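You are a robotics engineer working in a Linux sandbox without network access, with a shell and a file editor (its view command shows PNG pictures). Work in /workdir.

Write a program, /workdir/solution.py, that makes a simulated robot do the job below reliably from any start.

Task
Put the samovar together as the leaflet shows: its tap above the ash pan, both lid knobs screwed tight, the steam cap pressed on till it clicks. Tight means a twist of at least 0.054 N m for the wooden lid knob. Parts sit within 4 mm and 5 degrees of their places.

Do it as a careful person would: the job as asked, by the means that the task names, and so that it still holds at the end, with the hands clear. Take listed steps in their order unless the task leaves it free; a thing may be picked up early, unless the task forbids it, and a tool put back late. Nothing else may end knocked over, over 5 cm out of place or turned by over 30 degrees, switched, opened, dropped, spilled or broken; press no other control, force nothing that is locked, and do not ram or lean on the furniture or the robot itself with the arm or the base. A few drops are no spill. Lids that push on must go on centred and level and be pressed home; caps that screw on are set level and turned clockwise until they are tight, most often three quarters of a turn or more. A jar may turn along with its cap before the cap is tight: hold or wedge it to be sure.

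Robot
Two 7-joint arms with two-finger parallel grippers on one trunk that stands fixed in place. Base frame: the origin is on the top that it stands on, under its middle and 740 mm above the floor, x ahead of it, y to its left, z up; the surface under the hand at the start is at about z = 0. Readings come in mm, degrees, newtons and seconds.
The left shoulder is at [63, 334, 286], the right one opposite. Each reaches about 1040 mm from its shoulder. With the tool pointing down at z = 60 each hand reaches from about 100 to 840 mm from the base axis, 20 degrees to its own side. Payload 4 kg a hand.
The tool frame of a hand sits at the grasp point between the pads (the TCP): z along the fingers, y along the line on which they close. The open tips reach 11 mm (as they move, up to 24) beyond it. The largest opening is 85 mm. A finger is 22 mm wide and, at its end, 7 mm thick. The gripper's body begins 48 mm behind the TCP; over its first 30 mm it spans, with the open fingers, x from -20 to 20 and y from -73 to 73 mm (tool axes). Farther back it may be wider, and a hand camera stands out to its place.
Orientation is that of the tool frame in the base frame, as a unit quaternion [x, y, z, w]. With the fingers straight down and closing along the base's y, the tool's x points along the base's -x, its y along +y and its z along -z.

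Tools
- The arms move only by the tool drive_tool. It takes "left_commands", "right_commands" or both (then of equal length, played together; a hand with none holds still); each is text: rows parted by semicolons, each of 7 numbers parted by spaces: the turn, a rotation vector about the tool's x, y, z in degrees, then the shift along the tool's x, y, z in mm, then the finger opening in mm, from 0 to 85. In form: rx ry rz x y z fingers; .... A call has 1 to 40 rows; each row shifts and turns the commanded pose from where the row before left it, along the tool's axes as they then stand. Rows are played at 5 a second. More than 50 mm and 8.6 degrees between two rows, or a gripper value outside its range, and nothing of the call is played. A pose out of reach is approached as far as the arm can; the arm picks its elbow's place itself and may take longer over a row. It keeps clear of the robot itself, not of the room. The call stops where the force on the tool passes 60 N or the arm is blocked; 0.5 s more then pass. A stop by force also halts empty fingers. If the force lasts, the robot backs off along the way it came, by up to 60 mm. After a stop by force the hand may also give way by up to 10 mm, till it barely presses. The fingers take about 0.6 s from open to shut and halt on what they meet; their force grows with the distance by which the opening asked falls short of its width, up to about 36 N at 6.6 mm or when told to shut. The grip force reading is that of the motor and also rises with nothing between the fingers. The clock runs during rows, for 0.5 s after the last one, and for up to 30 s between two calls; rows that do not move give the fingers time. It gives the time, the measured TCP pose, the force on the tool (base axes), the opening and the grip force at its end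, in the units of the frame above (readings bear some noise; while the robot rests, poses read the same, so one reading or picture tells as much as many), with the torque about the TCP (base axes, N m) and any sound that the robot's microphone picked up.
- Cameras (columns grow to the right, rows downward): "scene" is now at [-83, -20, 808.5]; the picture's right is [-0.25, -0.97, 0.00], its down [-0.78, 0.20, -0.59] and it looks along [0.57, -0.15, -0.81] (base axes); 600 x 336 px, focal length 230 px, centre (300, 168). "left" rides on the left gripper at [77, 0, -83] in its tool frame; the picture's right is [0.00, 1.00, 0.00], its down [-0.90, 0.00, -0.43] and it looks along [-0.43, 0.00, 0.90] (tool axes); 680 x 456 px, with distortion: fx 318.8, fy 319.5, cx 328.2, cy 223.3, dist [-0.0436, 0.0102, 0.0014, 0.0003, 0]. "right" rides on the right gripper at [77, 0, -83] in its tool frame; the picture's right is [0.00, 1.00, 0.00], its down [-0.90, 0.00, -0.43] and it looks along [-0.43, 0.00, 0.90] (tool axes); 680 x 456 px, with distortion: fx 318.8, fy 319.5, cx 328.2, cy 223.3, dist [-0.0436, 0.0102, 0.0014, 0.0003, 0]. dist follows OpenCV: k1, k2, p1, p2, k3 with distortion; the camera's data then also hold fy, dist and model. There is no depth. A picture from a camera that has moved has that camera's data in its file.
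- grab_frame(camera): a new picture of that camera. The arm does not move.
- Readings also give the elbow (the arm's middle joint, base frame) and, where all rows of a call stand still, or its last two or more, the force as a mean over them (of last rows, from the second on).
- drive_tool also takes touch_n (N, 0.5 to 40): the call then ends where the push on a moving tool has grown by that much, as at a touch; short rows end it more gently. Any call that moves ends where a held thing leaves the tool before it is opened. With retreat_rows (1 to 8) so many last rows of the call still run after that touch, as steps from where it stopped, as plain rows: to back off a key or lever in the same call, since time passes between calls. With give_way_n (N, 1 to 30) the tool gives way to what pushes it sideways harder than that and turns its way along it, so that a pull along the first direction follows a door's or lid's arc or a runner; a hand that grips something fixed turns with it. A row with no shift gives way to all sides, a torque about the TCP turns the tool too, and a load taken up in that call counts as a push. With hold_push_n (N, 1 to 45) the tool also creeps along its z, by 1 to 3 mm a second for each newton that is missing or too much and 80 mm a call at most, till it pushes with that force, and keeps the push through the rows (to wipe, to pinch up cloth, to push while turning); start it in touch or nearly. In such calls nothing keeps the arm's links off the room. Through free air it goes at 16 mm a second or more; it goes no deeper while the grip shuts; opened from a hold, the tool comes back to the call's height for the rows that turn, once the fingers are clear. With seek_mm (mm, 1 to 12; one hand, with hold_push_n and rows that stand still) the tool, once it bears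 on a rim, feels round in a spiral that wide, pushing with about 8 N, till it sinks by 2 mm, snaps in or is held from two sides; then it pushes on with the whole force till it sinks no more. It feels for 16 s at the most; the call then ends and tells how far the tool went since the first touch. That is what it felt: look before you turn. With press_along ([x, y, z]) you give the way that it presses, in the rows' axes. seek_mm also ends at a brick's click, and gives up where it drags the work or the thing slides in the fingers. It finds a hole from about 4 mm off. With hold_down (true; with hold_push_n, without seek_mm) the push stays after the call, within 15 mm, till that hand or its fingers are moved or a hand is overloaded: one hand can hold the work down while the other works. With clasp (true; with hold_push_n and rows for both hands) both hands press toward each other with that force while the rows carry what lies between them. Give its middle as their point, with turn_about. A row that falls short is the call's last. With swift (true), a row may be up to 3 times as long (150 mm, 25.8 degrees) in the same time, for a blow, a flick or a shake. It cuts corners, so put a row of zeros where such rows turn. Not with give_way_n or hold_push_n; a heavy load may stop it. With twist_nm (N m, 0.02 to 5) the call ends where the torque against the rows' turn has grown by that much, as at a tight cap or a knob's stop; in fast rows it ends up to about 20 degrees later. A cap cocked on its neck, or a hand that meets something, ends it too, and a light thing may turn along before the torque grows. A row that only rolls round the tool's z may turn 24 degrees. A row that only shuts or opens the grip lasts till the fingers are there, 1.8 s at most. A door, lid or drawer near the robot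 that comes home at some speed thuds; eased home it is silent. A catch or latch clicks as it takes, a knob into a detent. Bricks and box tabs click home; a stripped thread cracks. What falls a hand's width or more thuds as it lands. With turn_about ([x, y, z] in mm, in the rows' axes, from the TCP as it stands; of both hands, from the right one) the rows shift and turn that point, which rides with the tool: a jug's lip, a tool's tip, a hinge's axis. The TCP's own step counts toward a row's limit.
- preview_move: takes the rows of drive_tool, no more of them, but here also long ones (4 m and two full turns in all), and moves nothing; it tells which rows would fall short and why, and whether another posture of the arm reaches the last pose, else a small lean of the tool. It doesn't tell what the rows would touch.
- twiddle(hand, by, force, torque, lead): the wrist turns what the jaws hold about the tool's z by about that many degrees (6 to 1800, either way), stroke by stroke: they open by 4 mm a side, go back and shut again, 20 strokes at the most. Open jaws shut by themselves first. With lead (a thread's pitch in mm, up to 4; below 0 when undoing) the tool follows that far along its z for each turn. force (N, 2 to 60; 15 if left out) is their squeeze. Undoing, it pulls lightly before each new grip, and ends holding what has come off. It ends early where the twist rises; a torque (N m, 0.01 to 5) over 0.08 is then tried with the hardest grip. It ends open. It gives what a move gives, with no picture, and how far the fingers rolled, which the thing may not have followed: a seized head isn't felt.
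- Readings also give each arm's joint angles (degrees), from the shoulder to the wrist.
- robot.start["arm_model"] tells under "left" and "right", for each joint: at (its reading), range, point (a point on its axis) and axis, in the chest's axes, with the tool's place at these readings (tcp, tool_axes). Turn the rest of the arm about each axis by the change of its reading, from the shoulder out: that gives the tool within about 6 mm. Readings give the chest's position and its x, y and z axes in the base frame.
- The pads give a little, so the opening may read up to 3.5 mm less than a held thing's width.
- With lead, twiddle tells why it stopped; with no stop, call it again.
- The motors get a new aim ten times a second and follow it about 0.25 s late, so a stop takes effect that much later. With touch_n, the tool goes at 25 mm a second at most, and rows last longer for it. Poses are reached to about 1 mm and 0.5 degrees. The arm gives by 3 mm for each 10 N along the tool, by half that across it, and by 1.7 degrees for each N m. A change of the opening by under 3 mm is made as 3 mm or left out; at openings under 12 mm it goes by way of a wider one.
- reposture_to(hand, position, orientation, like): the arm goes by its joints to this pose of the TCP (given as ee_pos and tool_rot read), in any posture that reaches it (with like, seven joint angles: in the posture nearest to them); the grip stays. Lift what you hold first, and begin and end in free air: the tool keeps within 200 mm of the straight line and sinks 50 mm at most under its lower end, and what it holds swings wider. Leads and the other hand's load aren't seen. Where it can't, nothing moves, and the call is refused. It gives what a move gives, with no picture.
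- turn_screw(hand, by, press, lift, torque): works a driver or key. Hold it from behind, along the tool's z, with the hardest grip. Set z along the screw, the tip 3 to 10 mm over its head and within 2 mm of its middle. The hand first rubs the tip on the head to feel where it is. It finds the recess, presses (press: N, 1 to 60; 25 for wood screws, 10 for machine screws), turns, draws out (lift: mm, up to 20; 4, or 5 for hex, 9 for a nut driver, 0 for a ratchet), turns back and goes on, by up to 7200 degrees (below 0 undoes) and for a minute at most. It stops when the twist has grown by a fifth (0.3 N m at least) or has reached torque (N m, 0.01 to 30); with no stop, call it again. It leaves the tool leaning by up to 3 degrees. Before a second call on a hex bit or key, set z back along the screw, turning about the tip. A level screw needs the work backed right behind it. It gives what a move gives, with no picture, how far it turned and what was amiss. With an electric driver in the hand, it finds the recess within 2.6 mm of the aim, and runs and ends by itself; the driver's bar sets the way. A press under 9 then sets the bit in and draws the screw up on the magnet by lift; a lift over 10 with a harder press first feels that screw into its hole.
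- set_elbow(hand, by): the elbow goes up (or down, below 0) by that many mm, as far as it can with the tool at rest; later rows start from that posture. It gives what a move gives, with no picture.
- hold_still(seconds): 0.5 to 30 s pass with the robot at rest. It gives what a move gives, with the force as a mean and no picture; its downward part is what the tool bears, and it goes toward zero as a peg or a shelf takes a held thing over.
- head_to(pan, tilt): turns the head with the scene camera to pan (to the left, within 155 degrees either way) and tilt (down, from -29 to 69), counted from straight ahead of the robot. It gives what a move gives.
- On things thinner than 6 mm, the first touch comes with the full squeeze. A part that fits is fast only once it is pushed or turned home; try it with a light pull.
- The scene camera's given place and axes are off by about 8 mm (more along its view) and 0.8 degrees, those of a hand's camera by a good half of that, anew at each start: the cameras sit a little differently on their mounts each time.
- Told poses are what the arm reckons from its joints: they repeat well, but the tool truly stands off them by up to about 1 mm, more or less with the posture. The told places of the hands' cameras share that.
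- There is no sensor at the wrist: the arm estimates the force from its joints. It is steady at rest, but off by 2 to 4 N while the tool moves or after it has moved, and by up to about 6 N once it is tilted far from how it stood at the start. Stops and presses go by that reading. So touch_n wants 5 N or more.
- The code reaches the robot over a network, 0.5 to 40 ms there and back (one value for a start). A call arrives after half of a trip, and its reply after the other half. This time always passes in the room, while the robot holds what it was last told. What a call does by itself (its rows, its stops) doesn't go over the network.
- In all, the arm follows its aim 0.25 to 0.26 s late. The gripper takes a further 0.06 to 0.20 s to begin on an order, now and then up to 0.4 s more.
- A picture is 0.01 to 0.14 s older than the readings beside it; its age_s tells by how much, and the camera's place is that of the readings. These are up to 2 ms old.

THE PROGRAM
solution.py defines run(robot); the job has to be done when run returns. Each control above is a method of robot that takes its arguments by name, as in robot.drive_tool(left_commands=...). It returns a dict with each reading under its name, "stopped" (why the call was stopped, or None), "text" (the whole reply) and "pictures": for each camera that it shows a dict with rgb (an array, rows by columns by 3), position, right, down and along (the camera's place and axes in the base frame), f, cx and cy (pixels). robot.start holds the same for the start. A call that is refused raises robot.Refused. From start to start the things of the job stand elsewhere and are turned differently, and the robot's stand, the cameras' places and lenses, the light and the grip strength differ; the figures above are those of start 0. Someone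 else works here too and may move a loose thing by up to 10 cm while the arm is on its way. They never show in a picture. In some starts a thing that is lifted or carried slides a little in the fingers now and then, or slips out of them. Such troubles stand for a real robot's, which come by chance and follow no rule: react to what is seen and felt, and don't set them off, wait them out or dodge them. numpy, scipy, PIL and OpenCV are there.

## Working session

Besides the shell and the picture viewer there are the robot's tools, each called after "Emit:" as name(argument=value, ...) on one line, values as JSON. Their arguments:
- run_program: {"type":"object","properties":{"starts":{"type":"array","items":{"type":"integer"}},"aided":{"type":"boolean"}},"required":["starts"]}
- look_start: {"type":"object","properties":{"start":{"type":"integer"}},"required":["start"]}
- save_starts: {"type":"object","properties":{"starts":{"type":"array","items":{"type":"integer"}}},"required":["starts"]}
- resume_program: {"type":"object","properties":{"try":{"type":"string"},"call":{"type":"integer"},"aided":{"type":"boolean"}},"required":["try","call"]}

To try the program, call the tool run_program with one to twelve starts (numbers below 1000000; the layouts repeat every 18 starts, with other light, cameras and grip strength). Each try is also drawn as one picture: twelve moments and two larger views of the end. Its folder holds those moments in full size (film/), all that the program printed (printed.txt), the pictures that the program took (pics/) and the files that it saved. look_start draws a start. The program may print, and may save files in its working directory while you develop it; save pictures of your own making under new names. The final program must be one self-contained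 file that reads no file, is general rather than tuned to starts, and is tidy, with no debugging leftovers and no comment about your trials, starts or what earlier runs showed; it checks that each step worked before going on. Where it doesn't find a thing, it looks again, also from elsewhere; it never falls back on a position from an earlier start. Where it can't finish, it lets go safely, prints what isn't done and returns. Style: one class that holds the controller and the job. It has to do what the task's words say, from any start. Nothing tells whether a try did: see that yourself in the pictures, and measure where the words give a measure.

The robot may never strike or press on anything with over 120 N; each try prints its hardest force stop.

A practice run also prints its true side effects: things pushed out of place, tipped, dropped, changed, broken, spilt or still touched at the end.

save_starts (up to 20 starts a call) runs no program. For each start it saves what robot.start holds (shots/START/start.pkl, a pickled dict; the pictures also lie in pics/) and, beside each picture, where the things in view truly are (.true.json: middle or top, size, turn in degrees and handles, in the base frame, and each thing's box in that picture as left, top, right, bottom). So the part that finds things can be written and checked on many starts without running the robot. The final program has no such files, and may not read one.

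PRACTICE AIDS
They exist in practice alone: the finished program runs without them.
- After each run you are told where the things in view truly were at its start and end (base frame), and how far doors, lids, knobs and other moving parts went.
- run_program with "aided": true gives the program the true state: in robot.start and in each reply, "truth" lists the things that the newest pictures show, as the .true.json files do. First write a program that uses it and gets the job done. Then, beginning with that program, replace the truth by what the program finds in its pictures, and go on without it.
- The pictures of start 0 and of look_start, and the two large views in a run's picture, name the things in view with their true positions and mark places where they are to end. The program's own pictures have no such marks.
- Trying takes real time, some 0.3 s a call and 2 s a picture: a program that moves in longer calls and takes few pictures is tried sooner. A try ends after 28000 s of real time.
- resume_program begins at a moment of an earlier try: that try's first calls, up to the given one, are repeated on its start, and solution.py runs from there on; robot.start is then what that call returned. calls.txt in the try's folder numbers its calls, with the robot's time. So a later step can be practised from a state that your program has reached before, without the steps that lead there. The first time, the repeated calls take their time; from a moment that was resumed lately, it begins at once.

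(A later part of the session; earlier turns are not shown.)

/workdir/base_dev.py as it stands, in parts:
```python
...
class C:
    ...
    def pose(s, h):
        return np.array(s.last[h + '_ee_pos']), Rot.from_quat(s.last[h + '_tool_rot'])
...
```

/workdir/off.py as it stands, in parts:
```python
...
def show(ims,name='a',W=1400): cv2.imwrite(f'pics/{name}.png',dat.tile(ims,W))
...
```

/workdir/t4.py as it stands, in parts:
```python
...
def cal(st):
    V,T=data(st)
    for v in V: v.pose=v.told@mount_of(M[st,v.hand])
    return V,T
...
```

```bash
cd /workdir && cat off.py t3.py t4.py x3.py x4.py x5.py fake.py l2.sh ln.sh lg.py el.py
```

```text
"""offline helpers: from off import *"""
import glob,json,pickle,time,re
for f in sorted(glob.glob('src/*.py')): exec(open(f).read())
STATE=''; exec(open('dev.py').read().split('class Spy')[0])
import dat
np.set_printoptions(precision=2,suppress=True,linewidth=200)
def mount_of(c): return frame(c[:3],c[3:])
def load_run(run,only=None):
    shots=pickle.load(open(f'runs/{run}/shots.pkl','rb'))
    files=sorted([f for f in glob.glob(f'runs/{run}/pics/*.png') if not f.split('/')[-1].startswith('000_') and 'scene' not in f],key=lambda f:int(f.split('/')[-1].split('_')[0]))[-len(shots):]
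    V={}
    for s,f in zip(shots,files):
        if only is not None and s['n'] not in only: continue
        p=json.load(open(f[:-4]+'.json')); p['position']=carry(s['tool'],CAMERA); p['rgb']=cv2.imread(f)[...,::-1]
        v=make_view(p,mount_of(s['mount'])); v.hand=s['hand']; v.tool=s['tool']; v.screens=[(hand_body(round(s['w'])),s['tool'])]; v.s=s; v.n=s['n']; V[s['n']]=v
    return V
def truths(*lists):
    out={}
    for l in lists:
        for t in l or []:
            k=TRUE.get(t['name'])
            if k=='knob': k='knob%d'%min([i for i in range(9) if 'knob%d'%i not in out or np.linalg.norm(out['knob%d'%i][:2,3]-t['centre'][:2])<5])
            if k: out[k]=true_pose(t)
    return out
def kind_of(k): return 'knob' if 'knob' in k else k
def overlay(v,items,focus=None,W=None,margin=12):
    """items: (body,pose) list; focus: index of the item to zoom on"""
    P=[]
    for i,(b,T) in enumerate(items):
        idx,w=shown_edges(v,b,T,[x for j,x in enumerate(items) if j!=i]); P.append((project(v,carry(T,b.rows[idx,:3])),w))
    lo,hi,k=np.zeros(2),v.size-1.,1
    if focus is not None and len(P[focus][0]): lo=P[focus][0].min(0)-margin; hi=P[focus][0].max(0)+margin
    if W: k=W/(hi-lo).max()
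    im=cv2.warpAffine(v.rgb[...,::-1].copy(),np.array([[-k,0,hi[0]*k],[0,-k,hi[1]*k]]),tuple(((hi-lo)*k).astype(int).tolist()),flags=cv2.INTER_CUBIC)
    for px,w in P:
        for p,ww in zip((hi-px)*k,w): cv2.circle(im,tuple(np.round(p*8).astype(int).tolist()),7,(255,0,255) if ww==1 else (255,255,0),-1,cv2.LINE_AA,3)
    cv2.putText(im,str(getattr(v,'n','')),(2,12),0,.45,(0,0,255)); return im
def show(ims,name='a',W=1400): cv2.imwrite(f'pics/{name}.png',dat.tile(ims,W))
STARTS=(0,2,5,6,8,10,11,16,21,23,35,41)
def survey_of(st):
    V=[];ts=[]
    for f in sorted(glob.glob(f'runs/008_start{st}/v*.pkl')):
        p=pickle.load(open(f,'rb')); ts+=p['truth']
        if 'p' in p:
            T=frame(p['p'],Rotation.from_quat(p['q']).as_rotvec(degrees=True)); p['position']=carry(T,CAMERA)
        v=make_view(p); v.hand=p['hand']; v.n=len(V)
        if 'p' in p: v.tool=T; v.screens=[(hand_body(85),T)]
        V.append(v)
    return V,truths(ts)
from off import *
import sys
def data(st):
    V=list(load_run(f'014_start{st}').values()); T=truths(*[v.s['truth'] for v in V]); return V,T
if __name__=='__main__':
  M={}
  for st in STARTS:
    V,T=data(st); T.pop('leaflet')
    for h in HANDS:
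        out=[]
        for name,vs in (('all',V[:20]),('far',V[:12]),('near',V[12:16])) if h=='right' else (('all',V[20:]),):
            for v in vs: v.pose=v.told
            m=Record(change=np.zeros(6)); tr=[track(body_of(kind_of(k)),p,STANDING) for k,p in T.items() if k in ('foot','lid','crown','boiler','teapot','flue pipe')]
            fit(tr,vs,scales=(18,8,4,2,1.5,1,1,.8),mount=m); out.append(m.change)
        M[st,h]=out[0]; print(st,h[0],out[0],*[o-out[0] for o in out[1:]],flush=True)
  pickle.dump(M,open('mounts.pkl','wb'))
from t3 import *
M=pickle.load(open('mounts.pkl','rb'))
def cal(st):
    V,T=data(st)
    for v in V: v.pose=v.told@mount_of(M[st,v.hand])
    return V,T
def fitted(V,T,k,z=.01):
    return fit([track(body_of(kind_of(k)),T[k],[2,2,z,0,0,2])],V,[(body_of(kind_of(n)),p) for n,p in T.items() if n!=k and n!='leaflet'],(2,1.5,1,1,.8))
def prepare(d, hands=('left', 'right')):
    d.from_truth(d.robot.start['truth'])
    views = {}
    for h in HANDS:
        T = d.tool(h)
        if T[2, 3] < 330: d.glide(h, raised(T, 335 - T[2, 3]))
    for h in hands:
        d.make_way_for(h); sg = np.sign(SHOULDER[h][1]); views[h] = []
        for x, y, yaw in ((420, 430, 180 + 70 * sg), (600, 230, 180), (520, 60, 180 - 80 * sg)) + ((330, 60, 180 - 80 * sg),) * (d.tag == 5):
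            d.travel(h, pointing_down((x, sg * y, 335), yaw)); views[h].append(d.look(h)); d.from_truth(d.robot.truth)
    for h in hands[::-1]:
        tr = d.calibrate(h, views[h]); d.say('mount', h, d.mounts[h].change.round(2).tolist(), [round(float(t.score), 2) for t in tr if t.seen > 30])
    d.mark()
def rest(d):
    t = d.state['text']; return ' '.join(l for l in t.split('\n') if l and not l.startswith(('left_', 'right_', 'time_s', 'chest', 'head', 'right joints', 'left joints')))[:400]
def tell(d, h, what, end):
    d.say(what, 't', d.state['time_s'], (d.tool(h) - end)[:3, 3], 'yaw %.0f' % wrap(d.heading(h) - d.heading(h, end)), 'F', d.state[h + '_ft_force'], 'Tz', d.state[h + '_wrist_torque'][2], 'w', d.state[h + '_width'], rest(d))
def seat(d, step, h, end, way):
    part = d.parts[step.name]
    if step.kind == 'knob':
        d.glide(h, raised(end, -2), 1, touch_n=5); tell(d, h, 'down', end)
        if d.tag in (0, 8, 5) and step.name == 'left knob' and d.tag == 0:
            for i in range(3):
                d.state = d.robot.twiddle(hand=h, by=540, force=15, torque=0.075, lead=1.5); tell(d, h, 'twiddle', end); d.aim[h] = d.tool(h); d.opening[h] = d.state[h + '_width']; d.look(h)
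        elif d.tag in (0, 2):
            d.jaws(h, 29); d.drive(h, [frame(turn=(0, 0, -20))] * 2)
            for i in range(9):
                d.jaws(h, 18)
                stop = d.drive(h, [frame(turn=(0, 0, 8))] * 10, twist_nm=0.065, **({'hold_push_n': 3} if step.name == 'right knob' else {})); tell(d, h, 'stroke', end)
                d.jaws(h, 29)
                d.look(h); d.say([(t['centre'], t['yaw'], t['foot_top_z']) for t in d.robot.truth if t['name'] == 'wooden lid knob' and np.linalg.norm(np.array(t['centre']) - end[:3, 3]) < 40])
                back = wrap(d.heading(h, end) + 40 - d.heading(h, d.aim[h])); d.drive(h, [frame(turn=(0, 0, -back / 4))] * 4)
    elif step.name == 'steam cap':
        d.glide(h, raised(end, -2), 1, touch_n=5); tell(d, h, 'down', end)
        for f in (12, 20, 30, 40):
            d.glide(h, raised(end, -14), 1, touch_n=f); tell(d, h, 'press %d' % f, end)
            if 'click' in d.state['text']: break
    else: d.insert(step, h, end, way)
    d.let_go(step)
Dev.seat = seat
def experiment(d):
    foot = [t for t in d.robot.start['truth'] if t['name'] == 'samovar foot'][0]['centre']
    d.tag = {506: 0, 474: 2, 502: 8, 378: 5}.get(int(foot[0]), 6) if int(foot[1]) != -153 else 6
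    d.loud = False; S = {s.name: s for s in STEPS}
    prepare(d, ('right',) if d.tag in (0, 2) else ('left', 'right'))
    names = {0: ['left knob', 'right knob', 'steam cap'], 2: ['steam cap', 'left knob', 'right knob'], 6: ['teapot', 'strainer', 'teapot lid']}.get(d.tag, [n for n in S if 'knob' not in n])
    for n in names:
        if d.tag == 6: d.parts[S[n].base].seated = True
        try: d.assemble(S[n])
        except Setback as e:
            d.say('SETBACK', n, e)
            if d.held: d.let_go(S[n])
        d.mark()
    d.loud = True
def rest(d):
    t = d.state['text']; return ' '.join(l for l in t.split('\n') if l and not l.startswith(('left_', 'right_', 'time_s', 'chest', 'head', 'right joints', 'left joints')))[:160]
NAME = {v: k for k, v in TRUE.items()}
def true_of(d, h, part, near=None):
    d.look(h); near = part.pose[:3, 3] if near is None else near
    ts = [t for t in d.robot.truth if t['name'] == NAME[part.kind]]
    return min(ts, key=lambda t: np.linalg.norm(np.array(t['centre']) - near)) if ts else None
def tell(d, h, what, part=None):
    t = part and true_of(d, h, part)
    d.say(what, 't', d.state['time_s'], d.tool(h)[:3, 3], 'yaw %.0f' % d.heading(h), 'F', d.state[h + '_ft_force'], 'w', d.state[h + '_width'], d.state[h + '_grip_force'], t and (t['centre'], t['foot_top_z'][0], t['yaw'], t['tilt']), rest(d))
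def grab(d, step, hands=HANDS):
    part = d.parts[step.name]; goal = d.goal_of(step); plan = d.plan(step, goal, d.rise_over_stack(goal), hands); h, g = plan.hand, plan.grip
    d.make_way_for(h)
    top = carry(part.pose, part.body.rough)[:, 2].max(); above = top + 45 - (part.pose @ g.pose)[2, 3]
    d.travel(h, raised(part.pose @ g.pose, above)); part.pose = true_pose(true_of(d, h, part))
    d.opening[h] = g.opening; d.glide(h, raised(part.pose @ g.pose, above - 15), 4); d.glide(h, part.pose @ g.pose, 5, touch_n=8)
    w = d.jaws(h, 0); tell(d, h, 'grip ' + step.name, part)
    d.held = Record(part=part, hand=h, grip=g, pose=inverse(d.tool(h)) @ part.pose, width=w)
    d.glide(h, raised(d.aim[h], 55), 8); tell(d, h, 'lift', part)
    return h, plan.spin
def put(d, step, h, spin):
    part = d.held.part; end, way = d.bring(step, spin); tell(d, h, 'front', part)
    if step.name == 'boiler': end = moved(end, 2 * unit((part.pose - end)[:3, 3] * [1, 1, 0]))
    d.insert(step, h, end, way); tell(d, h, 'in', part)
    d.jaws(h, d.held.grip.opening if step.name == 'boiler' else d.held.grip.width + 8); d.held = None; part.pose = d.goal_of(step); d.withdraw(h, part); part.seated = True
    tell(d, h, 'left', part); t = true_of(d, h, part)
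    if t: part.pose = moved(part.pose, (true_pose(t) - part.pose)[:3, 3] * [.5, .5, 0])
Dev.check_load = lambda s, v: None
def knob(d, step, by, torque, more):
    step.spins = (0,); step.grips = pinches((0, 0, 16), 20.8, 8, leans=(0,))
    h, _ = grab(d, step, ('right',) if d.tag != 5 else ('left',)); part = d.held.part
    fy = yaw_of(d.parts['foot'].pose); mid = min((fy + k * 180 for k in range(-2, 4)), key=lambda y: abs(y - 170))
    spin = wrap(mid + by / 2 - d.heading(h, d.goal_of(step) @ inverse(d.held.pose)))
    end, way = d.bring(step, spin); d.glide(h, raised(end, -2), 1, touch_n=5); tell(d, h, 'down', part); d.held = None
    home = moved(end, [0, 0, (d.tool(h) - end)[2, 3]]); stops = 0
    for i in range(26):
        d.state = d.robot.twiddle(hand=h, by=by, force=15, torque=torque, lead=1.0); d.aim[h] = d.tool(h); d.opening[h] = 29
        stop = d.state['stopped']; tell(d, h, 'twiddle %.2f' % torque, part)
        home = raised(home, -0.2 * (not stop)); change = inverse(d.aim[h]) @ home
        d.drive(h, [frame(turn=turn_of(change) / 4)] * 4) if abs(turn_of(change)[2]) > 5 and 0 else d.glide(h, home)
        if stop:
            stops += 1
            if stops >= 3:
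                if not more: break
                torque = more.pop(0)
    d.withdraw(h, part); part.seated = True; tell(d, h, 'left', part)
def experiment(d):
    d.from_truth(d.robot.start['truth'])
    foot = [t for t in d.robot.start['truth'] if t['name'] == 'samovar foot'][0]['centre']
    d.tag = {506: 0, 474: 2, 502: 8, 378: 5}.get(int(foot[0]), 6) if int(foot[1]) != -153 else 6
    d.loud = False; S = {s.name: s for s in STEPS}
    for k, p in KNOWN[d.tag].items(): d.parts[k].pose = np.array(p)
    for h in HANDS:
        T = d.tool(h)
        if T[2, 3] < 330: d.glide(h, raised(T, 335 - T[2, 3]))
    if d.tag in (0, 5):
        for n in ('boiler', 'flue pipe', 'lid'): put(d, S[n], *grab(d, S[n]))
        knob(d, S['left knob'], 90 if d.tag == 0 else 80, 0.075, [0.1, 0.13, 0.17, 0.22, 0.3] if d.tag == 0 else [])
    if d.tag in (8, 2):
        step = S['boiler']
        if d.tag == 2: step.grips = pinches((0, 60.6, 115), 3, 20, (0, 180), (0, -10, 10), roll=8, spare=22, about=(0, 45, 135, 180, 225, 315))
        h, spin = grab(d, step); part = d.held.part; end, way = d.bring(step, spin); tell(d, h, 'front', part)
        out = unit((part.pose - end)[:3, 3] * [1, 1, 0]); side = np.cross(UP, out)
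        for name, off in (('near', -2 * out), ('far', 6 * out), ('side', 2 * out + 4 * side)):
            d.glide(h, moved(end, off + UP * 16), 4); tell(d, h, name, part)
            if name == 'near':
                for i in range(6): d.glide(h, raised(d.aim[h], -1.7), 1.7); tell(d, h, ' step', part)
                d.glide(h, raised(d.aim[h], 11), 4); tell(d, h, ' up', part)
            d.glide(h, moved(end, off - UP * 4), 1.5, touch_n=5 if d.tag == 8 else 3); tell(d, h, ' touch', part)
            d.glide(h, raised(d.aim[h], 22), 4); tell(d, h, ' up', part)
        d.glide(h, moved(end, 2 * out + UP * 16), 4); d.glide(h, moved(end, 2 * out - UP * 10), 1.5, touch_n=5); tell(d, h, 'good', part)
    if d.tag == 6:
        step = S['teapot']; d.parts['crown'].seated = True; home = d.parts['teapot'].pose
        for x, bite in ((55.5, 14), (57.5, 14), (55.5, 7)):
            step.grips = pinches((x, 0, 35), 8, bite, (0, 180), (0,)); d.parts['teapot'].seated = False
            h, spin = grab(d, step); part = d.held.part; back = raised(d.aim[h], -55)
            d.travel(h, moved(back, (0, -200, 250), (0, 0, 40))); tell(d, h, 'away', part)
            d.robot.hold_still(seconds=5); tell(d, h, 'waited', part)
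            d.travel(h, raised(back, 60)); tell(d, h, 'back', part)
            d.glide(h, raised(back, -3), 4, touch_n=5); d.jaws(h, 20); d.held = None; d.withdraw(h, part); part.pose = true_pose(true_of(d, h, part))
    d.loud = True
KNOWN = {0: {'foot': [[0.53, -0.848, 0.0, 506.0], [0.848, 0.53, 0.0, -165.0], [0.0, 0.0, 1.0, 0.0], [0.0, 0.0, 0.0, 1.0]], 'grate': [[0.017, -1.0, 0.0, 609.0], [1.0, 0.017, 0.0, -456.0], [0.0, 0.0, 1.0, 8.0], [0.0, 0.0, 0.0, 1.0]], 'boiler': [[0.017, -1.0, 0.0, 421.304], [1.0, 0.017, 0.0, -427.517], [0.0, 0.0, 1.0, 8.0], [0.0, 0.0, 0.0, 1.0]], 'flue pipe': [[0.017, -1.0, 0.0, 388.0], [1.0, 0.017, 0.0, -564.0], [0.0, 0.0, 1.0, 8.0], [0.0, 0.0, 0.0, 1.0]], 'lid': [[0.0, -1.0, 0.0, 445.0], [1.0, 0.0, 0.0, 39.0], [0.0, 0.0, 1.0, 8.0], [0.0, 0.0, 0.0, 1.0]], 'crown': [[0.0, -1.0, 0.0, 575.0], [1.0, 0.0, 0.0, 13.0], [0.0, 0.0, 1.0, 8.0], [0.0, 0.0, 0.0, 1.0]], 'teapot': [[-1.0, -0.0, 0.0, 519.3], [0.0, -1.0, 0.0, 193.0], [0.0, 0.0, 1.0, 8.0], [0.0, 0.0, 0.0, 1.0]], 'strainer': [[0.0, -1.0, 0.0, 646.0], [1.0, 0.0, 0.0, 172.0], [0.0, 0.0, 1.0, 8.0], [0.0, 0.0, 0.0, 1.0]], 'teapot lid': [[0.0, -1.0, 0.0, 400.0], [1.0, 0.0, 0.0, 194.0], [0.0, 0.0, 1.0, 8.0], [0.0, 0.0, 0.0, 1.0]], 'ash pan': [[0.017, -1.0, 0.0, 610.0], [1.0, 0.017, 0.0, -351.0], [0.0, 0.0, 1.0, 8.0], [0.0, 0.0, 0.0, 1.0]], 'tap plug': [[0.017, -1.0, 0.0, 485.0], [1.0, 0.017, 0.0, -569.0], [0.0, 0.0, 1.0, 8.0], [0.0, 0.0, 0.0, 1.0]], 'steam cap': [[0.0, -1.0, 0.0, 651.0], [1.0, 0.0, 0.0, 97.0], [0.0, 0.0, 1.0, 8.0], [0.0, 0.0, 0.0, 1.0]], 'leaflet': [[-0.052, -0.999, 0.0, 206.0], [0.999, -0.052, 0.0, 71.0], [0.0, 0.0, 1.0, 0.0], [0.0, 0.0, 0.0, 1.0]], 'left knob': [[0.0, -1.0, 0.0, 650.0], [1.0, 0.0, 0.0, -13.0], [0.0, 0.0, 1.0, 8.0], [0.0, 0.0, 0.0, 1.0]], 'right knob': [[0.0, -1.0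, 0.0, 650.0], [1.0, 0.0, 0.0, 42.0], [0.0, 0.0, 1.0, 8.0], [0.0, 0.0, 0.0, 1.0]]}, 2: {'foot': [[-0.174, -0.985, 0.0, 474.0], [0.985, -0.174, 0.0, -212.0], [0.0, 0.0, 1.0, 0.0], [0.0, 0.0, 0.0, 1.0]], 'grate': [[0.0, -1.0, 0.0, 614.0], [1.0, 0.0, 0.0, -462.0], [0.0, 0.0, 1.0, 8.0], [0.0, 0.0, 0.0, 1.0]], 'boiler': [[0.0, -1.0, 0.0, 425.3], [1.0, 0.0, 0.0, -437.0], [0.0, 0.0, 1.0, 8.0], [0.0, 0.0, 0.0, 1.0]], 'flue pipe': [[0.0, -1.0, 0.0, 394.0], [1.0, 0.0, 0.0, -575.0], [0.0, 0.0, 1.0, 8.0], [0.0, 0.0, 0.0, 1.0]], 'lid': [[0.0, -1.0, 0.0, 443.0], [1.0, 0.0, 0.0, 16.0], [0.0, 0.0, 1.0, 8.0], [0.0, 0.0, 0.0, 1.0]], 'crown': [[0.0, -1.0, 0.0, 573.0], [1.0, 0.0, 0.0, -9.0], [0.0, 0.0, 1.0, 8.0], [0.0, 0.0, 0.0, 1.0]], 'teapot': [[-1.0, -0.0, 0.0, 517.3], [0.0, -1.0, 0.0, 171.0], [0.0, 0.0, 1.0, 8.0], [0.0, 0.0, 0.0, 1.0]], 'strainer': [[0.0, -1.0, 0.0, 643.0], [1.0, 0.0, 0.0, 151.0], [0.0, 0.0, 1.0, 8.0], [0.0, 0.0, 0.0, 1.0]], 'teapot lid': [[0.0, -1.0, 0.0, 397.0], [1.0, 0.0, 0.0, 171.0], [0.0, 0.0, 1.0, 8.0], [0.0, 0.0, 0.0, 1.0]], 'ash pan': [[0.0, -1.0, 0.0, 613.0], [1.0, 0.0, 0.0, -357.0], [0.0, 0.0, 1.0, 8.0], [0.0, 0.0, 0.0, 1.0]], 'tap plug': [[0.0, -1.0, 0.0, 491.0], [1.0, 0.0, 0.0, -577.0], [0.0, 0.0, 1.0, 8.0], [0.0, 0.0, 0.0, 1.0]], 'steam cap': [[0.0, -1.0, 0.0, 648.0], [1.0, 0.0, 0.0, 76.0], [0.0, 0.0, 1.0, 8.0], [0.0, 0.0, 0.0, 1.0]], 'leaflet': [[0.035, -0.999, 0.0, 196.0], [0.999, 0.035, 0.0, 66.0], [0.0, 0.0, 1.0, 0.0], [0.0, 0.0, 0.0, 1.0]], 'left knob': [[0.0, -1.0, 0.0, 648.0], [1.0, 0.0, 0.0, -34.0], [0.0, 0.0, 1.0, 8.0], [0.0, 0.0, 0.0, 1.0]], 'right knob': [[0.0, -1.0, 0.0, 648.0], [1.0, 0.0, 0.0, 21.0], [0.0, 0.0, 1.0, 8.0], [0.0, 0.0, 0.0, 1.0]]}, 5: {'foot': [[0.559, -0.829, 0.0, 378.0], [0.829, 0.559, 0.0, 84.0], [0.0, 0.0, 1.0, 0.0], [0.0, 0.0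, 0.0, 1.0]], 'grate': [[0.695, -0.719, 0.0, 268.0], [0.719, 0.695, 0.0, -197.0], [0.0, 0.0, 1.0, 8.0], [0.0, 0.0, 0.0, 1.0]], 'boiler': [[0.695, -0.719, 0.0, 151.074], [0.719, 0.695, 0.0, -46.758], [0.0, 0.0, 1.0, 8.0], [0.0, 0.0, 0.0, 1.0]], 'flue pipe': [[0.695, -0.719, 0.0, 33.0], [0.719, 0.695, 0.0, -122.0], [0.0, 0.0, 1.0, 8.0], [0.0, 0.0, 0.0, 1.0]], 'lid': [[0.616, -0.788, 0.0, 469.0], [0.788, 0.616, 0.0, 257.0], [0.0, 0.0, 1.0, 8.0], [0.0, 0.0, 0.0, 1.0]], 'crown': [[0.616, -0.788, 0.0, 556.0], [0.788, 0.616, 0.0, 157.0], [0.0, 0.0, 1.0, 8.0], [0.0, 0.0, 0.0, 1.0]], 'teapot': [[-0.788, -0.616, 0.0, 622.66], [0.616, -0.788, 0.0, 334.047], [0.0, 0.0, 1.0, 8.0], [0.0, 0.0, 0.0, 1.0]], 'strainer': [[0.616, -0.788, 0.0, 710.0], [0.788, 0.616, 0.0, 239.0], [0.0, 0.0, 1.0, 8.0], [0.0, 0.0, 0.0, 1.0]], 'teapot lid': [[0.616, -0.788, 0.0, 529.0], [0.788, 0.616, 0.0, 407.0], [0.0, 0.0, 1.0, 8.0], [0.0, 0.0, 0.0, 1.0]], 'ash pan': [[0.695, -0.719, 0.0, 341.0], [0.719, 0.695, 0.0, -121.0], [0.0, 0.0, 1.0, 8.0], [0.0, 0.0, 0.0, 1.0]], 'tap plug': [[0.695, -0.719, 0.0, 100.0], [0.719, 0.695, 0.0, -192.0], [0.0, 0.0, 1.0, 8.0], [0.0, 0.0, 0.0, 1.0]], 'steam cap': [[0.616, -0.788, 0.0, 668.0], [0.788, 0.616, 0.0, 177.0], [0.0, 0.0, 1.0, 8.0], [0.0, 0.0, 0.0, 1.0]], 'leaflet': [[0.731, -0.682, 0.0, 374.0], [0.682, 0.731, 0.0, 519.0], [0.0, 0.0, 1.0, 0.0], [0.0, 0.0, 0.0, 1.0]], 'left knob': [[0.616, -0.788, 0.0, 599.0], [0.788, 0.616, 0.0, 91.0], [0.0, 0.0, 1.0, 8.0], [0.0, 0.0, 0.0, 1.0]], 'right knob': [[0.616, -0.788, 0.0, 634.0], [0.788, 0.616, 0.0, 134.0], [0.0, 0.0, 1.0, 8.0], [0.0, 0.0, 0.0, 1.0]]}, 6: {'foot': [[-0.122, -0.993, 0.0, 474.0], [0.993, -0.122, 0.0, -153.0], [0.0, 0.0, 1.0, 0.0], [0.0, 0.0, 0.0, 1.0]], 'grate': [[-0.017, -1.0, 0.0, 611.0], [1.0, -0.017, 0.0,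 -449.0], [0.0, 0.0, 1.0, 8.0], [0.0, 0.0, 0.0, 1.0]], 'boiler': [[-0.017, -1.0, 0.0, 422.304], [1.0, -0.017, 0.0, -426.483], [0.0, 0.0, 1.0, 8.0], [0.0, 0.0, 0.0, 1.0]], 'flue pipe': [[-0.017, -1.0, 0.0, 392.0], [1.0, -0.017, 0.0, -564.0], [0.0, 0.0, 1.0, 8.0], [0.0, 0.0, 0.0, 1.0]], 'lid': [[0.035, -0.999, 0.0, 443.0], [0.999, 0.035, 0.0, 37.0], [0.0, 0.0, 1.0, 8.0], [0.0, 0.0, 0.0, 1.0]], 'crown': [[0.035, -0.999, 0.0, 572.0], [0.999, 0.035, 0.0, 6.0], [0.0, 0.0, 1.0, 8.0], [0.0, 0.0, 0.0, 1.0]], 'teapot': [[-0.999, -0.035, 0.0, 522.301], [0.035, -0.999, 0.0, 188.059], [0.0, 0.0, 1.0, 8.0], [0.0, 0.0, 0.0, 1.0]], 'strainer': [[0.035, -0.999, 0.0, 648.0], [0.999, 0.035, 0.0, 163.0], [0.0, 0.0, 1.0, 8.0], [0.0, 0.0, 0.0, 1.0]], 'teapot lid': [[0.035, -0.999, 0.0, 403.0], [0.999, 0.035, 0.0, 193.0], [0.0, 0.0, 1.0, 8.0], [0.0, 0.0, 0.0, 1.0]], 'ash pan': [[-0.017, -1.0, 0.0, 608.0], [1.0, -0.017, 0.0, -344.0], [0.0, 0.0, 1.0, 8.0], [0.0, 0.0, 0.0, 1.0]], 'tap plug': [[-0.017, -1.0, 0.0, 489.0], [1.0, -0.017, 0.0, -566.0], [0.0, 0.0, 1.0, 8.0], [0.0, 0.0, 0.0, 1.0]], 'steam cap': [[0.035, -0.999, 0.0, 650.0], [0.999, 0.035, 0.0, 88.0], [0.0, 0.0, 1.0, 8.0], [0.0, 0.0, 0.0, 1.0]], 'leaflet': [[0.052, -0.999, 0.0, 237.0], [0.999, 0.052, 0.0, 56.0], [0.0, 0.0, 1.0, 0.0], [0.0, 0.0, 0.0, 1.0]], 'left knob': [[0.035, -0.999, 0.0, 646.0], [0.999, 0.035, 0.0, -22.0], [0.0, 0.0, 1.0, 8.0], [0.0, 0.0, 0.0, 1.0]], 'right knob': [[0.035, -0.999, 0.0, 648.0], [0.999, 0.035, 0.0, 33.0], [0.0, 0.0, 1.0, 8.0], [0.0, 0.0, 0.0, 1.0]]}, 8: {'foot': [[-0.156, -0.988, 0.0, 502.0], [0.988, -0.156, 0.0, -192.0], [0.0, 0.0, 1.0, 0.0], [0.0, 0.0, 0.0, 1.0]], 'grate': [[-0.087, -0.996, 0.0, 618.0], [0.996, -0.087, 0.0, -449.0], [0.0, 0.0, 1.0, 8.0], [0.0, 0.0, 0.0, 1.0]], 'boiler': [[-0.087, -0.996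, 0.0, 428.405], [0.996, -0.087, 0.0, -440.414], [0.0, 0.0, 1.0, 8.0], [0.0, 0.0, 0.0, 1.0]], 'flue pipe': [[-0.087, -0.996, 0.0, 408.0], [0.996, -0.087, 0.0, -579.0], [0.0, 0.0, 1.0, 8.0], [0.0, 0.0, 0.0, 1.0]], 'lid': [[0.0, -1.0, 0.0, 435.0], [1.0, 0.0, 0.0, 15.0], [0.0, 0.0, 1.0, 8.0], [0.0, 0.0, 0.0, 1.0]], 'crown': [[0.0, -1.0, 0.0, 565.0], [1.0, 0.0, 0.0, -10.0], [0.0, 0.0, 1.0, 8.0], [0.0, 0.0, 0.0, 1.0]], 'teapot': [[-1.0, -0.0, 0.0, 508.3], [0.0, -1.0, 0.0, 170.0], [0.0, 0.0, 1.0, 8.0], [0.0, 0.0, 0.0, 1.0]], 'strainer': [[0.0, -1.0, 0.0, 635.0], [1.0, 0.0, 0.0, 150.0], [0.0, 0.0, 1.0, 8.0], [0.0, 0.0, 0.0, 1.0]], 'teapot lid': [[0.0, -1.0, 0.0, 389.0], [1.0, 0.0, 0.0, 170.0], [0.0, 0.0, 1.0, 8.0], [0.0, 0.0, 0.0, 1.0]], 'ash pan': [[-0.087, -0.996, 0.0, 608.0], [0.996, -0.087, 0.0, -345.0], [0.0, 0.0, 1.0, 8.0], [0.0, 0.0, 0.0, 1.0]], 'tap plug': [[-0.087, -0.996, 0.0, 505.0], [0.996, -0.087, 0.0, -574.0], [0.0, 0.0, 1.0, 8.0], [0.0, 0.0, 0.0, 1.0]], 'steam cap': [[0.0, -1.0, 0.0, 640.0], [1.0, 0.0, 0.0, 75.0], [0.0, 0.0, 1.0, 8.0], [0.0, 0.0, 0.0, 1.0]], 'leaflet': [[0.07, -0.998, 0.0, 227.0], [0.998, 0.07, 0.0, 79.0], [0.0, 0.0, 1.0, 0.0], [0.0, 0.0, 0.0, 1.0]], 'left knob': [[0.0, -1.0, 0.0, 640.0], [1.0, 0.0, 0.0, -35.0], [0.0, 0.0, 1.0, 8.0], [0.0, 0.0, 0.0, 1.0]], 'right knob': [[0.0, -1.0, 0.0, 640.0], [1.0, 0.0, 0.0, 20.0], [0.0, 0.0, 1.0, 8.0], [0.0, 0.0, 0.0, 1.0]]}}
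def experiment(d):
    d.loud = False; out = []
    for h in HANDS:
        T = d.tool(h)
        if T[2, 3] < 330: d.glide(h, raised(T, 335 - T[2, 3]))
    foot = [t for t in d.robot.start['truth'] if t['name'] == 'samovar foot'][0]['centre']
    def spin(h, at, rolls):
        q = d.state[h + '_joint angles'][6]; rolls = rolls if q < 0 else rolls[::-1]
        a, m = joint_angles(h, pointing_down(at, 180)); pose = arm_at(h, [*a[:6], rolls[0]])[0]
        d.travel(h, pose)
        for i, r in enumerate(rolls):
            d.roll(h, r - d.state[h + '_joint angles'][6]) if i else d.drive(h, [np.eye(4)])
            v = d.look(h); rr = d.robot.r.hold_still(seconds=.5) if at[2] < 300 else d.state
            d.say(h, d.state['time_s'], d.state[h + '_ee_pos'], d.state[h + '_tool_rot'], rr[h + '_tool_rot'], d.state[h + '_joint angles'])
    for h, stations in (('right', ((450, -450), (540, -170), (500, 80), (220, -140))), ('left', ((420, 60), (540, 300)))):
        d.make_way_for(h)
        for xy in stations:
            spin(h, (*xy, 335), [-135, -45, 45, 135])
            if xy == (500, 80): spin(h, (*foot[:2], 185), [-135, -45, 45, 135]); d.glide(h, raised(d.aim[h], 150))
    d.loud = True
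"""a kinematic stand-in to catch plain bugs: python fake.py START"""
import sys,pickle,json,glob,os,numpy as np,time
src=open('solution.py').read(); exec(src)
st=sys.argv[1]; S=pickle.load(open(f'shots/{st}/start.pkl','rb')); truth=[]
for f in glob.glob(f'shots/{st}/pics/*.true.json'):
    for t in json.load(open(f))['things']:
        if not any(t['name']==u['name'] and t['centre']==u['centre'] for u in truth): truth.append(t)
class Fake:
    class Refused(Exception): pass
    def __init__(s): s.start=dict(S,truth=truth); s.s=dict(s.start)
    def put(s,h,T,q=None):
        s.s=dict(s.s); s.s[h+'_ee_pos']=T[:3,3].tolist(); s.s[h+'_tool_rot']=Rotation.from_matrix(T[:3,:3]).as_quat().tolist()
        if q is None:
            q,m=joint_angles(h,T); assert m>0,('reach',T)
        s.s[h+'_joint angles']=list(q); return s.s
    def T(s,h): return frame(s.s[h+'_ee_pos'],Rotation.from_quat(s.s[h+'_tool_rot']).as_rotvec(degrees=True))
    def drive_tool(s,**k):
        h='left' if 'left_commands' in k else 'right'; T=s.T(h)
        for r in k[h+'_commands'].split(';'):
            v=[float(x) for x in r.split()]; T=T@frame(v[3:6],v[:3])
        q=s.s[h+'_joint angles']; roll=np.abs(T[:3,2:]-s.T(h)[:3,2:]).max()<.01
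        s.put(h,T,[*q[:6],q[6]+SENSE[h][6]*sum(float(r.split()[2]) for r in k[h+'_commands'].split(';'))] if roll else None); s.s[h+'_width']=v[6]; return s.s
    def reposture_to(s,hand,position,orientation,like): return s.put(hand,frame(position,Rotation.from_quat(orientation).as_rotvec(degrees=True)),like)
    def hold_still(s,seconds): return s.s
    def grab_frame(s,camera):
        P=s.T(camera)@frame((77,0,-83),(-20,-20,88.37)); p=dict(S['pictures'][camera],position=P[:3,3],right=P[:3,0],down=P[:3,1],along=P[:3,2]); p['rgb']=p['rgb']*0
        return dict(pictures={camera:p},text='',truth=truth)
os.makedirs('/tmp/fake',exist_ok=True); os.chdir('/tmp/fake'); t=time.time()
best_shift=lambda views,body,pose,*a,**k:(pose,1)
Dev.say=lambda s,*a: print(*a) if a[0] in ("SETBACK","seated") else 0
Fake.twiddle=lambda s,**k:s.s
run(Fake()); print(time.time()-t)
#!/bin/bash
grep -E "${2:-.}" runs/$1/lines.txt | sed 's/stopped in row/row/; s/(right hand).*//; s/(left hand).*//; s/  */ /g; s/\[ /[/g; s/ \]/]/g; s/\.0\([],)]\)/\1/g; s/,//g; s/fingers rolled/r/; s/stopped: the twist at the wrist rose to the torque asked for/TIGHT/' | cut -c1-${3:-190}
#!/bin/bash
# ln.sh RUN [regex]
grep -E "${2:-.}" runs/$1/lines.txt | sed 's/stopped in row/row/; s/(right hand).*//; s/(left hand).*//; s/  */ /g; s/\[ /[/g; s/ \]/]/g; s/-0\. /0 /g; s/\. / /g; s/\.\]/]/g' | cut -c1-${3:-170}
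"""lg.py RUN FROM TO : compact call log"""
import re,sys,numpy as np
np.set_printoptions(precision=1,suppress=True,linewidth=200)
txt=open(f'runs/{sys.argv[1]}/log.txt').read(); hand='right'
for m in re.finditer(r'^(\d+) (\w+) (\{.*?) -> (.*?)(?=^\d+ \w+ \{|\Z)',txt,re.S|re.M):
    n=int(m[1]); h=re.search(r"'(left|right)",m[3]); hand=h[1] if h else hand
    if not int(sys.argv[2])<=n<=int(sys.argv[3]) or m[2]=='grab_frame': continue
    g=lambda k:(re.search(hand+'_'+k+r': (.*)',m[4]) or [0,''])[1]
    rest=' '.join(l for l in m[4].split('\n') if l and not re.match(r'(left_|right_|time_s|chest|head)',l))
    a=re.search(r"position': (\[.*?\])",m[3]); a=np.array(eval(a[1])) if a else m[3][20:66] if m[2]=='drive_tool' else ''
    print(n,m[2][:5],a,(re.search(r'time_s: (\S+)',m[4]) or [0,''])[1],g('ee_pos'),'F',g('ft_force'),'T',g('wrist_torque'),'w',g('width'),rest[:200])
import re,sys,numpy as np
np.set_printoptions(precision=0,suppress=True,linewidth=200)
txt=open(f'runs/{sys.argv[1]}/log.txt').read(); t0=0
for m in re.finditer(r'^(\d+) (\w+) (\{.*?) -> (.*?)(?=^\d+ \w+ \{|\Z)',txt,re.S|re.M):
    t=re.search(r'time_s: (\S+)',m[4])
    if not t: continue
    t=float(t[1]); h=re.search(r"'(left|right)",m[3]); h=h[1] if h else 'right'
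    g=lambda k:np.array(eval(re.search(h+'_'+k+r': (.*)',m[4])[1]))
    if int(sys.argv[2])<=int(m[1])<=int(sys.argv[3]): print(m[1],m[2][:5],h[0],'%.1f'%(t-t0),g('ee_pos'),g('joint angles'),g('elbow'))
    t0=t
```

View /workdir/start0/pics/000_scene.png

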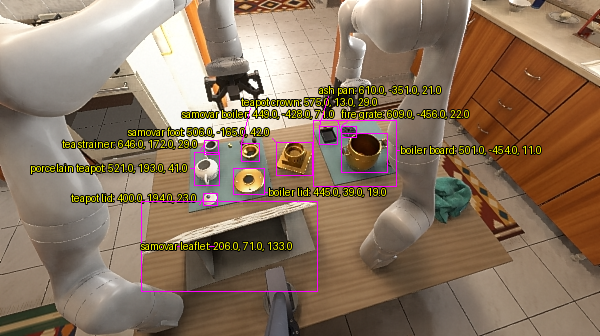

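```bash
cd /workdir && ls runs | tr '\n' ' '; ls runs/014_start0 runs/014_start0/pics | head -90 | tr '\n' ' '; cat shots/0/pics/*scene.true.json | head -c 3000
```

```text
002_start1 004_start0 005_start0 006_start0 007_start0 008_start0 008_start10 008_start11 008_start16 008_start2 008_start21 008_start23 008_start35 008_start41 008_start5 008_start6 008_start8 009_start0 010_start0 010_start2 010_start6 010_start8 011_start0 011_start2 011_start5 011_start6 011_start8 012_start8 013_start0 013_start2 013_start5 013_start6 013_start8 014_start0 014_start10 014_start11 014_start16 014_start2 014_start21 014_start23 014_start35 014_start41 014_start5 014_start6 014_start8 runs/014_start0: calls.txt film film.png lines.txt log.txt pics printed.txt shots.pkl solution.py  runs/014_start0/pics: 000_left.json 000_left.png 000_right.json 000_right.png 000_scene.json 000_scene.png 006_right.json 006_right.png 009_right.json 009_right.png 011_right.json 011_right.png 013_right.json 013_right.png 017_right.json 017_right.png 019_right.json 019_right.png 022_right.json 022_right.png 024_right.json 024_right.png 028_right.json 028_right.png 030_right.json 030_right.png 033_right.json 033_right.png 035_right.json 035_right.png 039_right.json 039_right.png 042_right.json 042_right.png 046_right.json 046_right.png 049_right.json 049_right.png 056_right.json 056_right.png 058_right.json 058_right.png 060_right.json 060_right.png 063_right.json 063_right.png 069_left.json 069_left.png 071_left.json 071_left.png 074_left.json 074_left.png 076_left.json 076_left.png 080_left.json 080_left.png 082_left.json 082_left.png 084_left.json 084_left.png 087_left.json 087_left.png {"time_s": 0.0, "things": [{"name": "samovar foot", "centre": [506.0, -165.0, 42.0], "size": [124.0, 124.0, 84.0], "yaw":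 58.0, "tilt": 0, "foot_top_z": [0.0, 84.0], "box": [276, 142, 312, 175]}, {"name": "fire grate", "centre": [609.0, -456.0, 22.0], "size": [73.0, 73.0, 27.0], "yaw": 89.0, "tilt": 0, "foot_top_z": [8.0, 35.0], "box": [341, 126, 356, 137]}, {"name": "samovar boiler", "centre": [449.0, -428.0, 71.0], "size": [190.0, 186.0, 125.0], "yaw": 89.0, "tilt": 0, "foot_top_z": [8.0, 133.0], "box": [341, 133, 387, 172]}, {"name": "flue pipe", "centre": [388.0, -564.0, 83.0], "size": [52.0, 52.0, 150.0], "yaw": 89.0, "tilt": 0, "foot_top_z": [8.0, 158.0]}, {"name": "boiler lid", "centre": [445.0, 39.0, 19.0], "size": [124.0, 124.0, 22.0], "yaw": 90.0, "tilt": 0, "foot_top_z": [8.0, 30.0], "box": [233, 168, 264, 194]}, {"name": "teapot crown", "centre": [575.0, 13.0, 29.0], "size": [77.0, 77.0, 41.0], "yaw": 90.0, "tilt": 0, "foot_top_z": [8.0, 49.0], "box": [241, 143, 259, 161]}, {"name": "porcelain teapot", "centre": [521.0, 193.0, 41.0], "size": [149.0, 88.0, 66.0], "yaw": 180.0, "tilt": 0, "foot_top_z": [8.0, 74.0], "box": [194, 152, 219, 185]}, {"name": "tea strainer", "centre": [646.0, 172.0, 29.0], "size": [54.0, 54.0, 41.0], "yaw": 90.0, "tilt": 0, "foot_top_z": [8.0, 49.0], "box": [204, 140, 218, 154]}, {"name": "teapot lid", "centre": [400.0, 194.0, 23.0], "size": [52.0, 52.0, 30.0], "yaw": 90.0, "tilt": 0, "foot_top_z": [8.0, 38.0], "box": [203, 193, 217, 205]}, {"name": "ash pan", "centre": [610.0, -351.0, 21.0], "size": [70.0, 94.0, 26.0], "yaw": 89.0, "tilt": 0, "foot_top_z": [8.0, 34.0], "box": [319, 126, 337, 144]}, {"name": "tap plug", "centre": [485.0, -569.0, 35.0], "size": [28.0, 17.0, 54.0], "yaw": 89.0, "tilt": 0, "foot_top_z": [8.0, 62.0]}, {"name": "wooden lid knob", "centre": [650.0, -13.0, 21.0], "size": [21.0, 21.0, 26.0], "yaw": 90.0, "tilt": 0, "foot_top_z":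 [8.0, 34.0]}, {"name": "wooden lid knob", "centre": [650.0, 42.0, 21.0], "size": [21.0, 21.0, 26.0], "yaw": 90.0, "tilt": 0, "foot_top_z": [8.0, 34.0]}, {"name": "steam cap", "centre": [651.0, 97.0, 17.0], "size": [16.0, 16.0, 18.0], "yaw": 90.0, "tilt": 0, "foot_top_z": [8.0, 26.0]}, {"name": "boiler board", "centre": [501.0, -454.0, 11.0], "size": [320.0, 320.0, 22.0], "yaw": 89.0, "tilt": 0, "foot_top_z": [0.0, 22.0], "box": [313, 120, 396, 186]}, {"name": "samovar leaflet", "centre": [206.0, 71.0, 133.0], "size": [420.0, 193.0, 265.0], "yaw": 93.0, "tilt": 0, "foot_top_z": [0.0, 265.0], "box": [141, 201, 317, 291]}]}
```

```bash
cd /workdir && cat > tmp1.py <<'E'
from t4 import *
V,T=cal(16)
show([v.rgb[::-1,::-1,::-1].copy() for v in V[:12]],W=2040)
im=cv2.imread('pics/a.png'); cv2.imwrite('pics/a.png',cv2.resize(im,None,fx=.8,fy=.8,interpolation=cv2.INTER_AREA))
for v in V[:12]: print(v.n, v.pose[:3,3], v.pose[:3,2])
E
python tmp1.py
```

```text
5 [ 373.95 -487.67  413.37] [ 0.38  0.21 -0.9 ]
7 [ 487.25 -527.02  414.17] [-0.2   0.38 -0.9 ]
9 [ 503.65 -384.11  413.3 ] [-0.26 -0.34 -0.9 ]
11 [ 368.87 -425.43  413.57] [ 0.41 -0.1  -0.9 ]
14 [ 465.58 -129.44  413.93] [ 0.38 -0.19 -0.9 ]
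16 [580.39 -95.16 413.03] [-0.19 -0.38 -0.9 ]
18 [ 594.16 -234.79  413.78] [-0.29  0.32 -0.9 ]
20 [ 464.54 -208.63  413.17] [ 0.37  0.21 -0.9 ]
23 [494.12  -5.01 413.59] [ 0.01  0.43 -0.9 ]
25 [584.25  74.2  412.84] [-0.43  0.01 -0.9 ]
27 [494.47 164.24 413.24] [ 0.05 -0.43 -0.9 ]
29 [415.9   66.77 413.52] [ 0.42  0.09 -0.9 ]
```

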